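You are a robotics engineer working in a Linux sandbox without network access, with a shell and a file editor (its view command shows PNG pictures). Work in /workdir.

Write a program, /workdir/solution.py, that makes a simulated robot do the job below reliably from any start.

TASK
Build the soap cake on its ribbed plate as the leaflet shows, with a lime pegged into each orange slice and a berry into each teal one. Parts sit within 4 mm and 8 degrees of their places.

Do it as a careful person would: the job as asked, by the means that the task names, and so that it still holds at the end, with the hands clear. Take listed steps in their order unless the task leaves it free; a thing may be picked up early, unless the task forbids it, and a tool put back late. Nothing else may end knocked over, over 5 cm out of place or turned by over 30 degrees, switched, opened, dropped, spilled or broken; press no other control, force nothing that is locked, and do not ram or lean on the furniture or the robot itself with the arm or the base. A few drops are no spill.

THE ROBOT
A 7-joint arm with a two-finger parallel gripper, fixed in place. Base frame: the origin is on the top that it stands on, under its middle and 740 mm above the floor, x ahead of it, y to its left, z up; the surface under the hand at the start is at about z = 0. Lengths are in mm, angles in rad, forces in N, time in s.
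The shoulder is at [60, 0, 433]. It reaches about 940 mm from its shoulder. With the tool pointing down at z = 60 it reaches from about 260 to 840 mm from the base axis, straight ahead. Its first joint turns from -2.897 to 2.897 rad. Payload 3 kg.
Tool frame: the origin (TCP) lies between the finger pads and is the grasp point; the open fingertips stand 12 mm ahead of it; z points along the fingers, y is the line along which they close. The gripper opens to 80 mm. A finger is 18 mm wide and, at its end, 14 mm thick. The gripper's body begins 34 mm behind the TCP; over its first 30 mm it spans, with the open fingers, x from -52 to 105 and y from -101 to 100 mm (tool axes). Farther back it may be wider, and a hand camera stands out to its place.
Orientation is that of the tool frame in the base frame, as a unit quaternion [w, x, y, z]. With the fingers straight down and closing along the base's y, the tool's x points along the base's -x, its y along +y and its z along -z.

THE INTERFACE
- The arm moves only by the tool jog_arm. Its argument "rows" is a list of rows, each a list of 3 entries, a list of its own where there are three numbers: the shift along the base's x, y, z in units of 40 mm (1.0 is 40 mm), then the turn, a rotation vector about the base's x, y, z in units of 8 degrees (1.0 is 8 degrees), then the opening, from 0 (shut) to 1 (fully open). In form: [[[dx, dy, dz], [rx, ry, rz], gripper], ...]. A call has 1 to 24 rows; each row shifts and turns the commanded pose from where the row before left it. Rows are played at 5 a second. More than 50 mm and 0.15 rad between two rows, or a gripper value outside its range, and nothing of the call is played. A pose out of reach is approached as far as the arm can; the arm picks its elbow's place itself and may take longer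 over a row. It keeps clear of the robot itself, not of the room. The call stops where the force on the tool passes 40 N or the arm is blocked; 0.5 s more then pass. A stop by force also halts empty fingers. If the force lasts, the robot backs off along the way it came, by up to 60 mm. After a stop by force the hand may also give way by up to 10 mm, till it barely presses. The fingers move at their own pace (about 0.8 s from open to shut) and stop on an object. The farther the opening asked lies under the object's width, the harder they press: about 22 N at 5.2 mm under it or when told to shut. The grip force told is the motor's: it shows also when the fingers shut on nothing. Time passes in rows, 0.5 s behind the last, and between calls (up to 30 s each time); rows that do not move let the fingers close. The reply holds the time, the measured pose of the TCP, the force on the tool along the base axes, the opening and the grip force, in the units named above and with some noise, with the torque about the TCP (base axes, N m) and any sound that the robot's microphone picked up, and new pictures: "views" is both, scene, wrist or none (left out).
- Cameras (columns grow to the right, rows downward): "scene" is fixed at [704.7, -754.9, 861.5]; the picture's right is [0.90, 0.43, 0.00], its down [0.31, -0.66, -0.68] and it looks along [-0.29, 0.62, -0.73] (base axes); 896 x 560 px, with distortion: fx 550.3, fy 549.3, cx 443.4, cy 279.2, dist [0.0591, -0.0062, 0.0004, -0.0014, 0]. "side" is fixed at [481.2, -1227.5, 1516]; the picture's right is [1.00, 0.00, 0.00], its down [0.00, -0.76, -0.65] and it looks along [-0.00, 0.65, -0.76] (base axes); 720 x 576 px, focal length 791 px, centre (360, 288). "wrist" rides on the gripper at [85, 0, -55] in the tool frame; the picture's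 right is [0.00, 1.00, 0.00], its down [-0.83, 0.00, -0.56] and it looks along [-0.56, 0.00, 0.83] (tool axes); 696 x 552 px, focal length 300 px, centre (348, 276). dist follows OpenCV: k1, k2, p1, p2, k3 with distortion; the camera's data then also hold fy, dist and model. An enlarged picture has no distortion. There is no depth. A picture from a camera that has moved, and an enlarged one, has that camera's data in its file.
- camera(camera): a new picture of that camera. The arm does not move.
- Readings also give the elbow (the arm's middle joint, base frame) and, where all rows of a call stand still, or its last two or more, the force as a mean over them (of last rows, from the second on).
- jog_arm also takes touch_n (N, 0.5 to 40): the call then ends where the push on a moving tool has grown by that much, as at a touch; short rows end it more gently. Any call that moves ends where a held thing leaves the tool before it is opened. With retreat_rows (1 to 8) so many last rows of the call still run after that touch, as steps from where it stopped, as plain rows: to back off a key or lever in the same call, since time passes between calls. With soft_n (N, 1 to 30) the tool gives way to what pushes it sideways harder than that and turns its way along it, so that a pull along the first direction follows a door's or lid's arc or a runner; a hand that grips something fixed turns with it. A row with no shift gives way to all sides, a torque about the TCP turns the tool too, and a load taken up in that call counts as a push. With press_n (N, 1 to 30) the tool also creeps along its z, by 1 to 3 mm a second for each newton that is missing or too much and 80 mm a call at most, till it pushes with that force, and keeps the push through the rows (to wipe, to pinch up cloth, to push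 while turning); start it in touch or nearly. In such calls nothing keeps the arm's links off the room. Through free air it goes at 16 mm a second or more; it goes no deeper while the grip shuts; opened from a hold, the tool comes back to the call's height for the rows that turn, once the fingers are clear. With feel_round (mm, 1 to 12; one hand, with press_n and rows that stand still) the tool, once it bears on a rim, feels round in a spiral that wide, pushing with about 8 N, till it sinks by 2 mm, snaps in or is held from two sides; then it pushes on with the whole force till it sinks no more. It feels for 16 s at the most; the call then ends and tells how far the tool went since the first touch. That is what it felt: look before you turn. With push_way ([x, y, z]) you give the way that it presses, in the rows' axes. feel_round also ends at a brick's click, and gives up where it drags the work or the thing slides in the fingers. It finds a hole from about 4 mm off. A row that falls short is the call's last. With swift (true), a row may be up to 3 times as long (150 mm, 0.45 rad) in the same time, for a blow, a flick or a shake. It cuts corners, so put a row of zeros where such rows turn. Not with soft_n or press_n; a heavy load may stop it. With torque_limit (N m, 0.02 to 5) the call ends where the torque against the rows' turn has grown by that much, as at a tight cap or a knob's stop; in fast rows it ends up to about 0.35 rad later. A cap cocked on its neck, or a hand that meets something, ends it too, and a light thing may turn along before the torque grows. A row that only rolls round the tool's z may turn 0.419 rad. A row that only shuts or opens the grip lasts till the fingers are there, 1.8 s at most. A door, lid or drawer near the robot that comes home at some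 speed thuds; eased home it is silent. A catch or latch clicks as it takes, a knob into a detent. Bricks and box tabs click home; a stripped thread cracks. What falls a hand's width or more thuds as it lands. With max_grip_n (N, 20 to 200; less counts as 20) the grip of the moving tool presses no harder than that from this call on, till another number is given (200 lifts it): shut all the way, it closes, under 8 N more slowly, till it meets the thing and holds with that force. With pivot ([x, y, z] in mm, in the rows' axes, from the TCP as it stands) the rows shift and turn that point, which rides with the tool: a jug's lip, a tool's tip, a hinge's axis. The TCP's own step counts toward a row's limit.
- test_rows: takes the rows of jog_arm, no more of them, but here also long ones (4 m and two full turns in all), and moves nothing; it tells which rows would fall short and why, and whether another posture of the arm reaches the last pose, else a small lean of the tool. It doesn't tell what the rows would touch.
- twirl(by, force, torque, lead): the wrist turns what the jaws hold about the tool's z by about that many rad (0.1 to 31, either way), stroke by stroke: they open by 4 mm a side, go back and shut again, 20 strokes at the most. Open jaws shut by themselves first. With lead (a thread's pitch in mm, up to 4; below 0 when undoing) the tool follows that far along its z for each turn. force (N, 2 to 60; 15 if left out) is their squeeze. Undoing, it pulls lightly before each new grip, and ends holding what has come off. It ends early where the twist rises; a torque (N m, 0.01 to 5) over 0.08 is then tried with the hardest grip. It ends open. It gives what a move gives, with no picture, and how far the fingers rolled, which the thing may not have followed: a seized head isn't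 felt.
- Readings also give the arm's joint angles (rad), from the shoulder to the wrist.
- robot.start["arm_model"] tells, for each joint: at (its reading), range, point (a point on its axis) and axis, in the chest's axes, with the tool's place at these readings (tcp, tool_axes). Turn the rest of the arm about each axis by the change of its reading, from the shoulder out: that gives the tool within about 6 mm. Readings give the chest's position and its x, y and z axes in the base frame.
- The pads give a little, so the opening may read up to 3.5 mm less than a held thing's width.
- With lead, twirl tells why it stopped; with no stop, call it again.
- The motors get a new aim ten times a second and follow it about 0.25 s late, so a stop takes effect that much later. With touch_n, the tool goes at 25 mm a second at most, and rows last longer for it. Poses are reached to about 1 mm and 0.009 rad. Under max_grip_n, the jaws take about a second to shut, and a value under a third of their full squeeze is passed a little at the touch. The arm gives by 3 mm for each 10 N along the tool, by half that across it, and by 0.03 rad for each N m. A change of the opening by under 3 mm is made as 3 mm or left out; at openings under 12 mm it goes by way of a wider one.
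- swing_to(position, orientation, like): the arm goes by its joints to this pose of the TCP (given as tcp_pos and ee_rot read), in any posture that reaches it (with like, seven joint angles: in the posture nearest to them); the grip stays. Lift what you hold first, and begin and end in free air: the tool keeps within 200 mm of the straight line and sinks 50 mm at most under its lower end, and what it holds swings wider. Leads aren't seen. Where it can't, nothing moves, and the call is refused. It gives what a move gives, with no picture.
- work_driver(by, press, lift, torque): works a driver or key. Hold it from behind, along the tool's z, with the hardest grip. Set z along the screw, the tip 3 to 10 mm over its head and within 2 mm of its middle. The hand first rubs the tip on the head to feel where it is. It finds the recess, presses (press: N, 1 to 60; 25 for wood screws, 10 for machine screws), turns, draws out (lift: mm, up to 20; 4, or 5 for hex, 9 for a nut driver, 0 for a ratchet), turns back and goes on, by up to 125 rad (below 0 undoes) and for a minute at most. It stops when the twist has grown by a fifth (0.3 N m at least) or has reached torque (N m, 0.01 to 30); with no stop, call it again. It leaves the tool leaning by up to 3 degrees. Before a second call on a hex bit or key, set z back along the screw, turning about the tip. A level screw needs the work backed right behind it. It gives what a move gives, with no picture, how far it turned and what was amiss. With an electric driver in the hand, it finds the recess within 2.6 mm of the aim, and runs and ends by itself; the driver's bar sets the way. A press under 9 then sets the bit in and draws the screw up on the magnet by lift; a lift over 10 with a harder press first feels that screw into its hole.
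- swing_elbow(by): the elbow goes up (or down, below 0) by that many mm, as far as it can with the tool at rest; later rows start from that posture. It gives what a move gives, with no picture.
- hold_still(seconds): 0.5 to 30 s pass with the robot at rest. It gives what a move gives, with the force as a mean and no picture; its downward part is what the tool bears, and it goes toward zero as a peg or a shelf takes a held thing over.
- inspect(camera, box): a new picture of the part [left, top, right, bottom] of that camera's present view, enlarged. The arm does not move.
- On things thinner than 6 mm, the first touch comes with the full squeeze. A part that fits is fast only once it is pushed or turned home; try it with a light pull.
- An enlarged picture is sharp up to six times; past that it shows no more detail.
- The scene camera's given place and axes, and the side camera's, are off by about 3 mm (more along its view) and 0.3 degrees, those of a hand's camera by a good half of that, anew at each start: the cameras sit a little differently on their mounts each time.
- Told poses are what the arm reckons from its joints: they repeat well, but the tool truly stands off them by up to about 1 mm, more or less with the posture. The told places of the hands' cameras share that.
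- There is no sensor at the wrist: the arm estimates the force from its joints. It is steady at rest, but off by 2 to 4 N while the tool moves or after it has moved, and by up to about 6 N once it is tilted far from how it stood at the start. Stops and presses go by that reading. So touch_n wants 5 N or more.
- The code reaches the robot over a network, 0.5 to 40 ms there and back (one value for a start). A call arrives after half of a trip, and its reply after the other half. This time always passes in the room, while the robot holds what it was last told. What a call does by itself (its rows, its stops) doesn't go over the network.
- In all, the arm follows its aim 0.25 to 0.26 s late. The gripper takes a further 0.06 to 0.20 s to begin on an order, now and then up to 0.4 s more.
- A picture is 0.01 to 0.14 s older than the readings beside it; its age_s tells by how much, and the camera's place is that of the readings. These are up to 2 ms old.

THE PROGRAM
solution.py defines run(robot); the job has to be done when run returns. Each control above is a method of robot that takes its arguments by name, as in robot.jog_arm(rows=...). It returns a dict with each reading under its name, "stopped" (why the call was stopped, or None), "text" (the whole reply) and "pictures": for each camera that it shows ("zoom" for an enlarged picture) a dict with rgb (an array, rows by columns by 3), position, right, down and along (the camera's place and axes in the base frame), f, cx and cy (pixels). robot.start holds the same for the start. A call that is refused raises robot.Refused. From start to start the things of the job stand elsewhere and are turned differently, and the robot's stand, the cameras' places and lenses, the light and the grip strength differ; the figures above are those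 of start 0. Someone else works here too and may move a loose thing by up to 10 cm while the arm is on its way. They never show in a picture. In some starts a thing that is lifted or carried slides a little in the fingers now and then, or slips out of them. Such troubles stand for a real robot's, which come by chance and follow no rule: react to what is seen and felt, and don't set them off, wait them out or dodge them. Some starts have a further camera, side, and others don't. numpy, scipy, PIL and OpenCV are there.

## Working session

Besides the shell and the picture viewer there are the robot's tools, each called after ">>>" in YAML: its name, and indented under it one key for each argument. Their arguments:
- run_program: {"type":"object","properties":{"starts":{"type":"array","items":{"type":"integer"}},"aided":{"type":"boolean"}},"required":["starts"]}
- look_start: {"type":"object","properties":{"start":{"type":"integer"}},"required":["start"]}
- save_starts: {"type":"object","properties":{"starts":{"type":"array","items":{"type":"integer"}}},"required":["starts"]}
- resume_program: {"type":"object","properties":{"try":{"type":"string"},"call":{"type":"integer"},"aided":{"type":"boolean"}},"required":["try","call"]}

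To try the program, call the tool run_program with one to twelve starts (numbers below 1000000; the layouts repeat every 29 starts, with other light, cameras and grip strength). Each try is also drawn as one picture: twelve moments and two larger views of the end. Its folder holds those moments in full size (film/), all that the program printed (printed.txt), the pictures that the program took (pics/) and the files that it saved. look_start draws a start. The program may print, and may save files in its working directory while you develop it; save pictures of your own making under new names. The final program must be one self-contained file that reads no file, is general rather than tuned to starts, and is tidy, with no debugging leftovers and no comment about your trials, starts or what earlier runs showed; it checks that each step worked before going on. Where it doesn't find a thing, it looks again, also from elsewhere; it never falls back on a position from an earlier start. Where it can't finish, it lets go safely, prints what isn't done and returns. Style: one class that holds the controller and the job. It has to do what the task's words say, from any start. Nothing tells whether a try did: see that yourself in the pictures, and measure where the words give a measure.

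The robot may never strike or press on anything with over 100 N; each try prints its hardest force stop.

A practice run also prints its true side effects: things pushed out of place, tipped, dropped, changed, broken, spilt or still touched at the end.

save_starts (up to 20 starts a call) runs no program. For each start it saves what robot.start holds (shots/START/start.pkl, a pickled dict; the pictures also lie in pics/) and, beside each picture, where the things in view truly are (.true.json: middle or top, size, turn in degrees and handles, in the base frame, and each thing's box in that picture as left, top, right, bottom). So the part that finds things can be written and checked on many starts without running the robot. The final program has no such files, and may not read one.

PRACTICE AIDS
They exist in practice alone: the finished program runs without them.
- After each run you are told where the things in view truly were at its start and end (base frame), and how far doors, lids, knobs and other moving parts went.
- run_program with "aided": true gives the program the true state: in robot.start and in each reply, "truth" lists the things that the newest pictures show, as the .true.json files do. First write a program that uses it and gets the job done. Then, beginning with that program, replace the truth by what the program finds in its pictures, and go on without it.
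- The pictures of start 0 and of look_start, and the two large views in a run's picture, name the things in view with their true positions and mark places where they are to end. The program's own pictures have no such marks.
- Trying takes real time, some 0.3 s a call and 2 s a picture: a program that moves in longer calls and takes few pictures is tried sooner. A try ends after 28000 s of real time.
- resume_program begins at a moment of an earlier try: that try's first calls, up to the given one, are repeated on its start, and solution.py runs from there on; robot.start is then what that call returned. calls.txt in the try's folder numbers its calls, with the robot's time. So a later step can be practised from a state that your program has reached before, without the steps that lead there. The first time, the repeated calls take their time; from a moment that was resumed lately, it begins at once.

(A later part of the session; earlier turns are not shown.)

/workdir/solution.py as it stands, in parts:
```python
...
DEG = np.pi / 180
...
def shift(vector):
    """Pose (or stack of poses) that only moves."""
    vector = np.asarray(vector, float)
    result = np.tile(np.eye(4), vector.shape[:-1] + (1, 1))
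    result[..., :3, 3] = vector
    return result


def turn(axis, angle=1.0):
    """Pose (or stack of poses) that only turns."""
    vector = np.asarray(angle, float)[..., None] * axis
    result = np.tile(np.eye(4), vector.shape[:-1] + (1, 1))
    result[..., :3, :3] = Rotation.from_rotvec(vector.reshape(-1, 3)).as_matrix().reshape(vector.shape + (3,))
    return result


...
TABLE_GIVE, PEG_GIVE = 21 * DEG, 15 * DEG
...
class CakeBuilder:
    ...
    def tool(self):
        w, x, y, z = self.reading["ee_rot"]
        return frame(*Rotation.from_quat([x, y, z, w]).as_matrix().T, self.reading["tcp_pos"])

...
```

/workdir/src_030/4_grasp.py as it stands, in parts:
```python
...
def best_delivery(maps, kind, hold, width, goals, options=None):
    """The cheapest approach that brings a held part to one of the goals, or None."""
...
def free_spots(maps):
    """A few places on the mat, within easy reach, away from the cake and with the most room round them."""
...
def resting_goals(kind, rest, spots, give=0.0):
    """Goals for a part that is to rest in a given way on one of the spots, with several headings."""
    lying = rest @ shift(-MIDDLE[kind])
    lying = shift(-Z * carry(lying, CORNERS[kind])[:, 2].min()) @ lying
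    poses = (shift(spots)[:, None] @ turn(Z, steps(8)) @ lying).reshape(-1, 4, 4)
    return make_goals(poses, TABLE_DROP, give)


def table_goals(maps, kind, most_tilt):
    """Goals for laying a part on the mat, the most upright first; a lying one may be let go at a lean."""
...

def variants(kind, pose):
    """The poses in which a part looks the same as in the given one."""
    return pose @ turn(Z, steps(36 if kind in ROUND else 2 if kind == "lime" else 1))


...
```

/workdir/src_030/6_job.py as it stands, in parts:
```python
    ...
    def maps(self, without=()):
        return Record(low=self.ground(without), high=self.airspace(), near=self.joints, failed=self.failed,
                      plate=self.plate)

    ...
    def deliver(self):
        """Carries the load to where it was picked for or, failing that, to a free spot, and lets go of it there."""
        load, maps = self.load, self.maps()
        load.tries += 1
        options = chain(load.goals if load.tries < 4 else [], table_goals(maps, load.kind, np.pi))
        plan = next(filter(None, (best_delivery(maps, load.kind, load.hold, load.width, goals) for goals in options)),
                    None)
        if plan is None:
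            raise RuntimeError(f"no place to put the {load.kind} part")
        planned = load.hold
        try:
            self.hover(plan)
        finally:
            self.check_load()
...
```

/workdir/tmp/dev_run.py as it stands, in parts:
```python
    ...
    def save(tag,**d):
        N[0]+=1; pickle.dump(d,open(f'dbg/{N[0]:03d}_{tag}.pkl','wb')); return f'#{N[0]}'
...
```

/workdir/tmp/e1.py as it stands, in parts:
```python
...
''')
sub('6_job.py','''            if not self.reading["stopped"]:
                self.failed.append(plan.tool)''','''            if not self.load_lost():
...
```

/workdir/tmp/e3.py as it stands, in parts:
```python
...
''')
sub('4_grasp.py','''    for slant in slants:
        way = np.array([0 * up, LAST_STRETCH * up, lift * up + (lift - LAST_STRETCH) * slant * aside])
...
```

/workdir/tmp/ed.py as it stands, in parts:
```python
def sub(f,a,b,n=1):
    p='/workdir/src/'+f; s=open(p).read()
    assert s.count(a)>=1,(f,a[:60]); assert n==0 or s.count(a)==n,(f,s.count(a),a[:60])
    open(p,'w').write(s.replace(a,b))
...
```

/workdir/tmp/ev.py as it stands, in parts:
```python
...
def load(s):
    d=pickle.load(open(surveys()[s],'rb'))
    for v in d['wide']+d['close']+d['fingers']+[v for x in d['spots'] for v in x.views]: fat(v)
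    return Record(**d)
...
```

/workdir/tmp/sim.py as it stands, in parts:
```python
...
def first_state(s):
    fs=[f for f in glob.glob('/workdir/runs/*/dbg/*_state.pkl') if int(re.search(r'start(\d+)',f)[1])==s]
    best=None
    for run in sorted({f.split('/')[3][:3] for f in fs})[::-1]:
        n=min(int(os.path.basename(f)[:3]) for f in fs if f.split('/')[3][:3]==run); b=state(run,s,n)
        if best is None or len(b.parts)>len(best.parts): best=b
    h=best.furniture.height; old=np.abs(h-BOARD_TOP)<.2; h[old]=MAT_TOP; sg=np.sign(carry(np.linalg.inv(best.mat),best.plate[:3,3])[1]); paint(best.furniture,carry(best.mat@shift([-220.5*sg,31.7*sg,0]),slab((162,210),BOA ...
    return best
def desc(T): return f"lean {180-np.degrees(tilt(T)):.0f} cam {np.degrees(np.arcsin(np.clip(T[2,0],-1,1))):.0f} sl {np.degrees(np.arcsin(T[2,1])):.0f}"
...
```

View /workdir/tmp/m0.png

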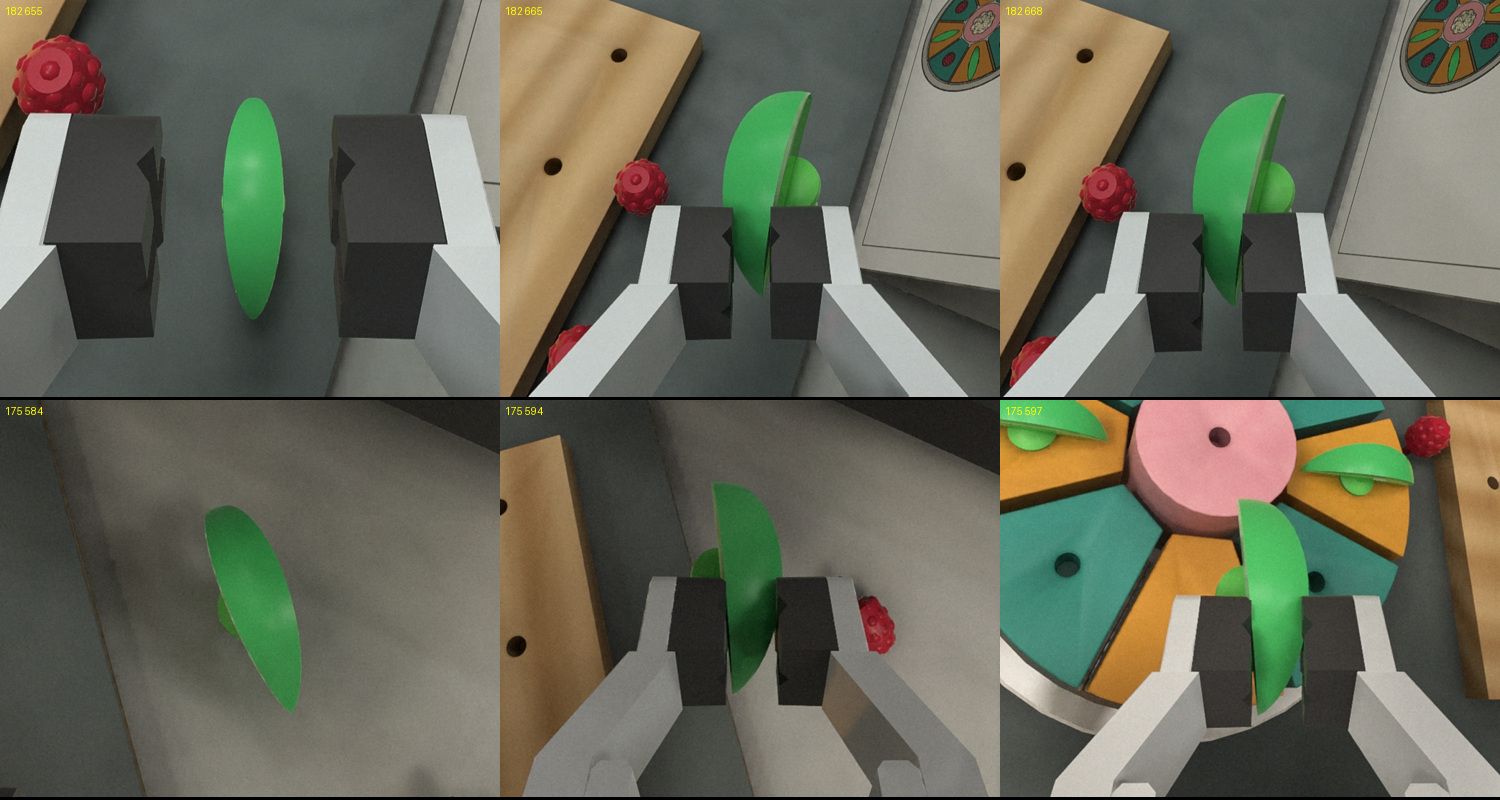

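```bash
cd /workdir; sed -n 440,475p runs/030_start175/calls.txt | awk '{printf "%s:%s:%s  ",$1,$2,$4}'; echo; cat > tmp/pl.py <<'E'
"""list pictures of a run: pl.py RUN_start lo hi ; sheet: pl.py RUN_start -s n n n"""
import json,glob,os,sys
from PIL import Image,ImageDraw
d=f'/workdir/runs/{sys.argv[1]}/pics/'
fs=sorted(glob.glob(d+'*.json'),key=lambda f:int(os.path.basename(f).split('_')[0]))
if sys.argv[2]=='-s':
    ns=sys.argv[3:]; c=3 if len(ns)<=6 else 4; w=1500//c; h=w*552//696; W=Image.new('RGB',(1500,h*((len(ns)+c-1)//c)))
    for k,n in enumerate(ns):
        i=Image.open(glob.glob(d+f'{int(n):03d}_*.png')[0]).convert('RGB').resize((w,h)); ImageDraw.Draw(i).text((5,5),n,fill=(255,255,0)); W.paste(i,((k%c)*w,(k//c)*h))
    W.save('/workdir/tmp/m0.png')
else:
    print('  '.join(f"{os.path.basename(f)[:-5].replace('_zoom','z').replace('_wrist','w')}{[round(v) for v in json.load(open(f))['position']]}".replace(' ','') for f in fs if int(sys.argv[2])<=int(os.path.basename(f).split('_')[0])<=int(sys.argv[3])))
E
python tmp/pl.py 030_start175 440 570; echo; python tmp/pl.py 030_start177 900 1300; echo; python tmp/pl.py 030_start184 880 1300;  echo; python tmp/pl.py 030_start180 560 720
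```

```text
440:559.9:inspect  441:560.0:test_rows  442:561.7:jog_arm  443:562.9:jog_arm  444:565.6:jog_arm  445:566.8:jog_arm  446:568.3:jog_arm  447:569.3:hold_still  448:569.4:inspect  449:571.0:jog_arm  450:573.8:swing_to  451:574.8:hold_still  452:574.9:inspect  453:575.0:test_rows  454:577.3:jog_arm  455:579.8:jog_arm  456:581.4:jog_arm  457:582.1:jog_arm  458:583.9:jog_arm  459:584.6:jog_arm  460:586.5:jog_arm  461:587.6:hold_still  462:587.6:inspect  463:590.9:swing_to  464:592.0:hold_still  465:592.0:inspect  466:592.1:inspect  467:592.2:test_rows  468:594.0:jog_arm  469:595.3:jog_arm  470:598.1:jog_arm  471:599.0:jog_arm  472:600.4:jog_arm  473:601.4:hold_still  474:601.4:inspect  475:605.8:jog_arm  
444z[633,258,199]  448z[380,67,198]  458z[380,67,182]  461z[357,42,251]  464z[509,194,251]  468z[547,4,251]  474z[463,0,176]  484z[464,2,176]  487z[444,68,190]  488z[444,68,190]  496z[444,69,191]  501z[471,-7,176]  511z[470,-8,176]  514z[362,-13,191]  515z[362,-13,191]  523z[362,-12,191]  528z[168,-66,210]  543w[368,-137,378]  546w[456,-174,308]  550w[498,60,254]  561z[343,-71,224]  562z[343,-71,224]  569z[281,-220,224]

902w[298,-265,379]  905z[321,-283,239]  909z[366,-52,239]  913z[90,-329,238]  924z[-176,292,300]  929z[-256,488,300]  933z[-60,570,300]  939z[103,-116,202]  943w[66,-380,323]  946w[358,-322,323]  950w[416,-31,322]  953z[363,-214,238]  960z[168,-345,239]  964z[363,-52,238]  969z[-36,-334,300]  972z[-232,-252,300]  975z[-314,-449,300]  980z[103,-118,202]  984w[137,-120,424]  987w[156,-101,423]  990w[144,-109,423]  999z[380,-132,224]  1000z[380,-132,224]  1007z[248,-329,224]  1008z[248,-329,224]  1011z[86,-329,224]  1012z[86,-329,224]  1017z[164,-122,224]  1027z[168,-121,223]  1030z[376,64,188]  1031z[376,64,188]  1038z[378,66,159]  1043z[380,67,159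]  1048z[376,66,159]  1053z[379,69,158]  1058z[379,64,159]  1063z[383,68,160]  1068z[375,65,159]  1073z[386,127,193]  1074z[386,127,193]  1081z[386,128,159]  1086z[388,127,159]  1091z[384,128,159]  1096z[388,130,158]  1101z[388,126,160]  1106z[391,126,160]  1111z[384,129,160]  1115z[426,9,194]  1116z[426,9,194]  1123z[425,9,159]  1128z[427,10,158]  1133z[425,6,158]  1138z[424,8,156]  1143z[427,6,155]  1148z[427,10,156]  1154z[423,3,155]  1158z[262,-242,155]  1169z[218,-202,291]  1172z[219,-414,290]  1175z[431,-414,290]  1178z[548,4,251]  1182z[349,87,251]  1185z[510,195,251]  1191z[313,-308,218]  1201z[312,-308,217]  1207z[521,7,102]  1208z[521,7,102]  1216z[521,7,98]  1220z[548,4,251]  1224z[349,87,251]  1227z[510,195,251]

880w[212,-248,401]  884w[444,-151,401]  888w[255,-26,401]  892z[390,37,272]  893z[390,37,272]  896z[309,-158,272]  897z[309,-158,272]  900z[504,-240,272]  901z[504,-240,272]  905z[330,-218,238]  909z[461,-23,238]  913z[330,173,239]  916w[440,360,378]  920w[541,116,378]  923w[297,14,378]  952z[-45,189,286]  955z[36,385,286]  962z[-159,466,286]  970z[396,40,239]  974z[442,-190,238]  977z[247,-321,238]  980w[401,-200,322]  983w[515,34,378]  986w[750,149,323]  990z[399,44,238]  991z[399,44,238]  998z[445,-188,238]  999z[445,-188,238]  1002z[249,-318,238]  1003z[249,-318,238]  1006w[508,-92,401]  1010w[411,141,401]  1015w[634,97,401]  1018z[444,-29,238]  1021z[399,-260,238]  1024z[168,-306,239]  1030z[-152,415,272]  1033z[42,496,271]  1036z[-39,691,272]  1040w[780,414,378]  1046w[534,312,378]  1049w[637,67,378]  1052z[396,-89,300]  1053z[396,-89,300]  1056z[592,-8,300]  1060z[347,154,300]  1063z[321,-42,272]  1066z[517,-122,272]  1069z[655,-65,224]  1072w[555,-253,322]  1077w[440,-18,378]  1081w[308,-339,378]  1084z[453,1,300]  1088z[303,150,300]  1091z[453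,300,300]  1096z[-298,-192,286]  1099z[-159,-346,238]  1103z[-87,-163,316]  1108w[495,136,400]  1112w[316,314,401]  1116w[272,91,401]  1121z[-198,-318,286]  1124z[-12,-408,238]  1128z[-22,-182,315]  1134z[442,-29,238]  1138z[396,-260,238]  1141z[166,-306,238]  1145w[476,-170,378]  1148w[575,75,378]  1151w[475,-27,378]  1154z[324,175,300]  1155z[324,175,300]  1159z[313,-32,252]  1162z[600,61,300]  1165z[591,220,271]  1170z[395,301,271]  1174z[241,162,224]

568z[361,-40,180]  571z[366,-13,194]  572z[366,-13,194]  580z[367,-12,196]  587z[177,88,205]  598z[178,88,204]  608z[464,86,215]  609z[464,86,215]  617z[464,91,214]  623z[401,-31,160]  633z[402,-29,161]  640z[489,365,100]  653z[464,392,276]  658z[676,392,276]  661z[676,180,276]  665z[568,190,146]  676z[568,192,146]  684w[642,104,378]  687w[657,365,322]  692w[396,349,378]  695z[407,269,300]  700z[602,188,299]  705z[358,24,299]  708z[383,4,252]  712z[581,86,252]  717z[420,194,252]  720z[430,281,330]
```

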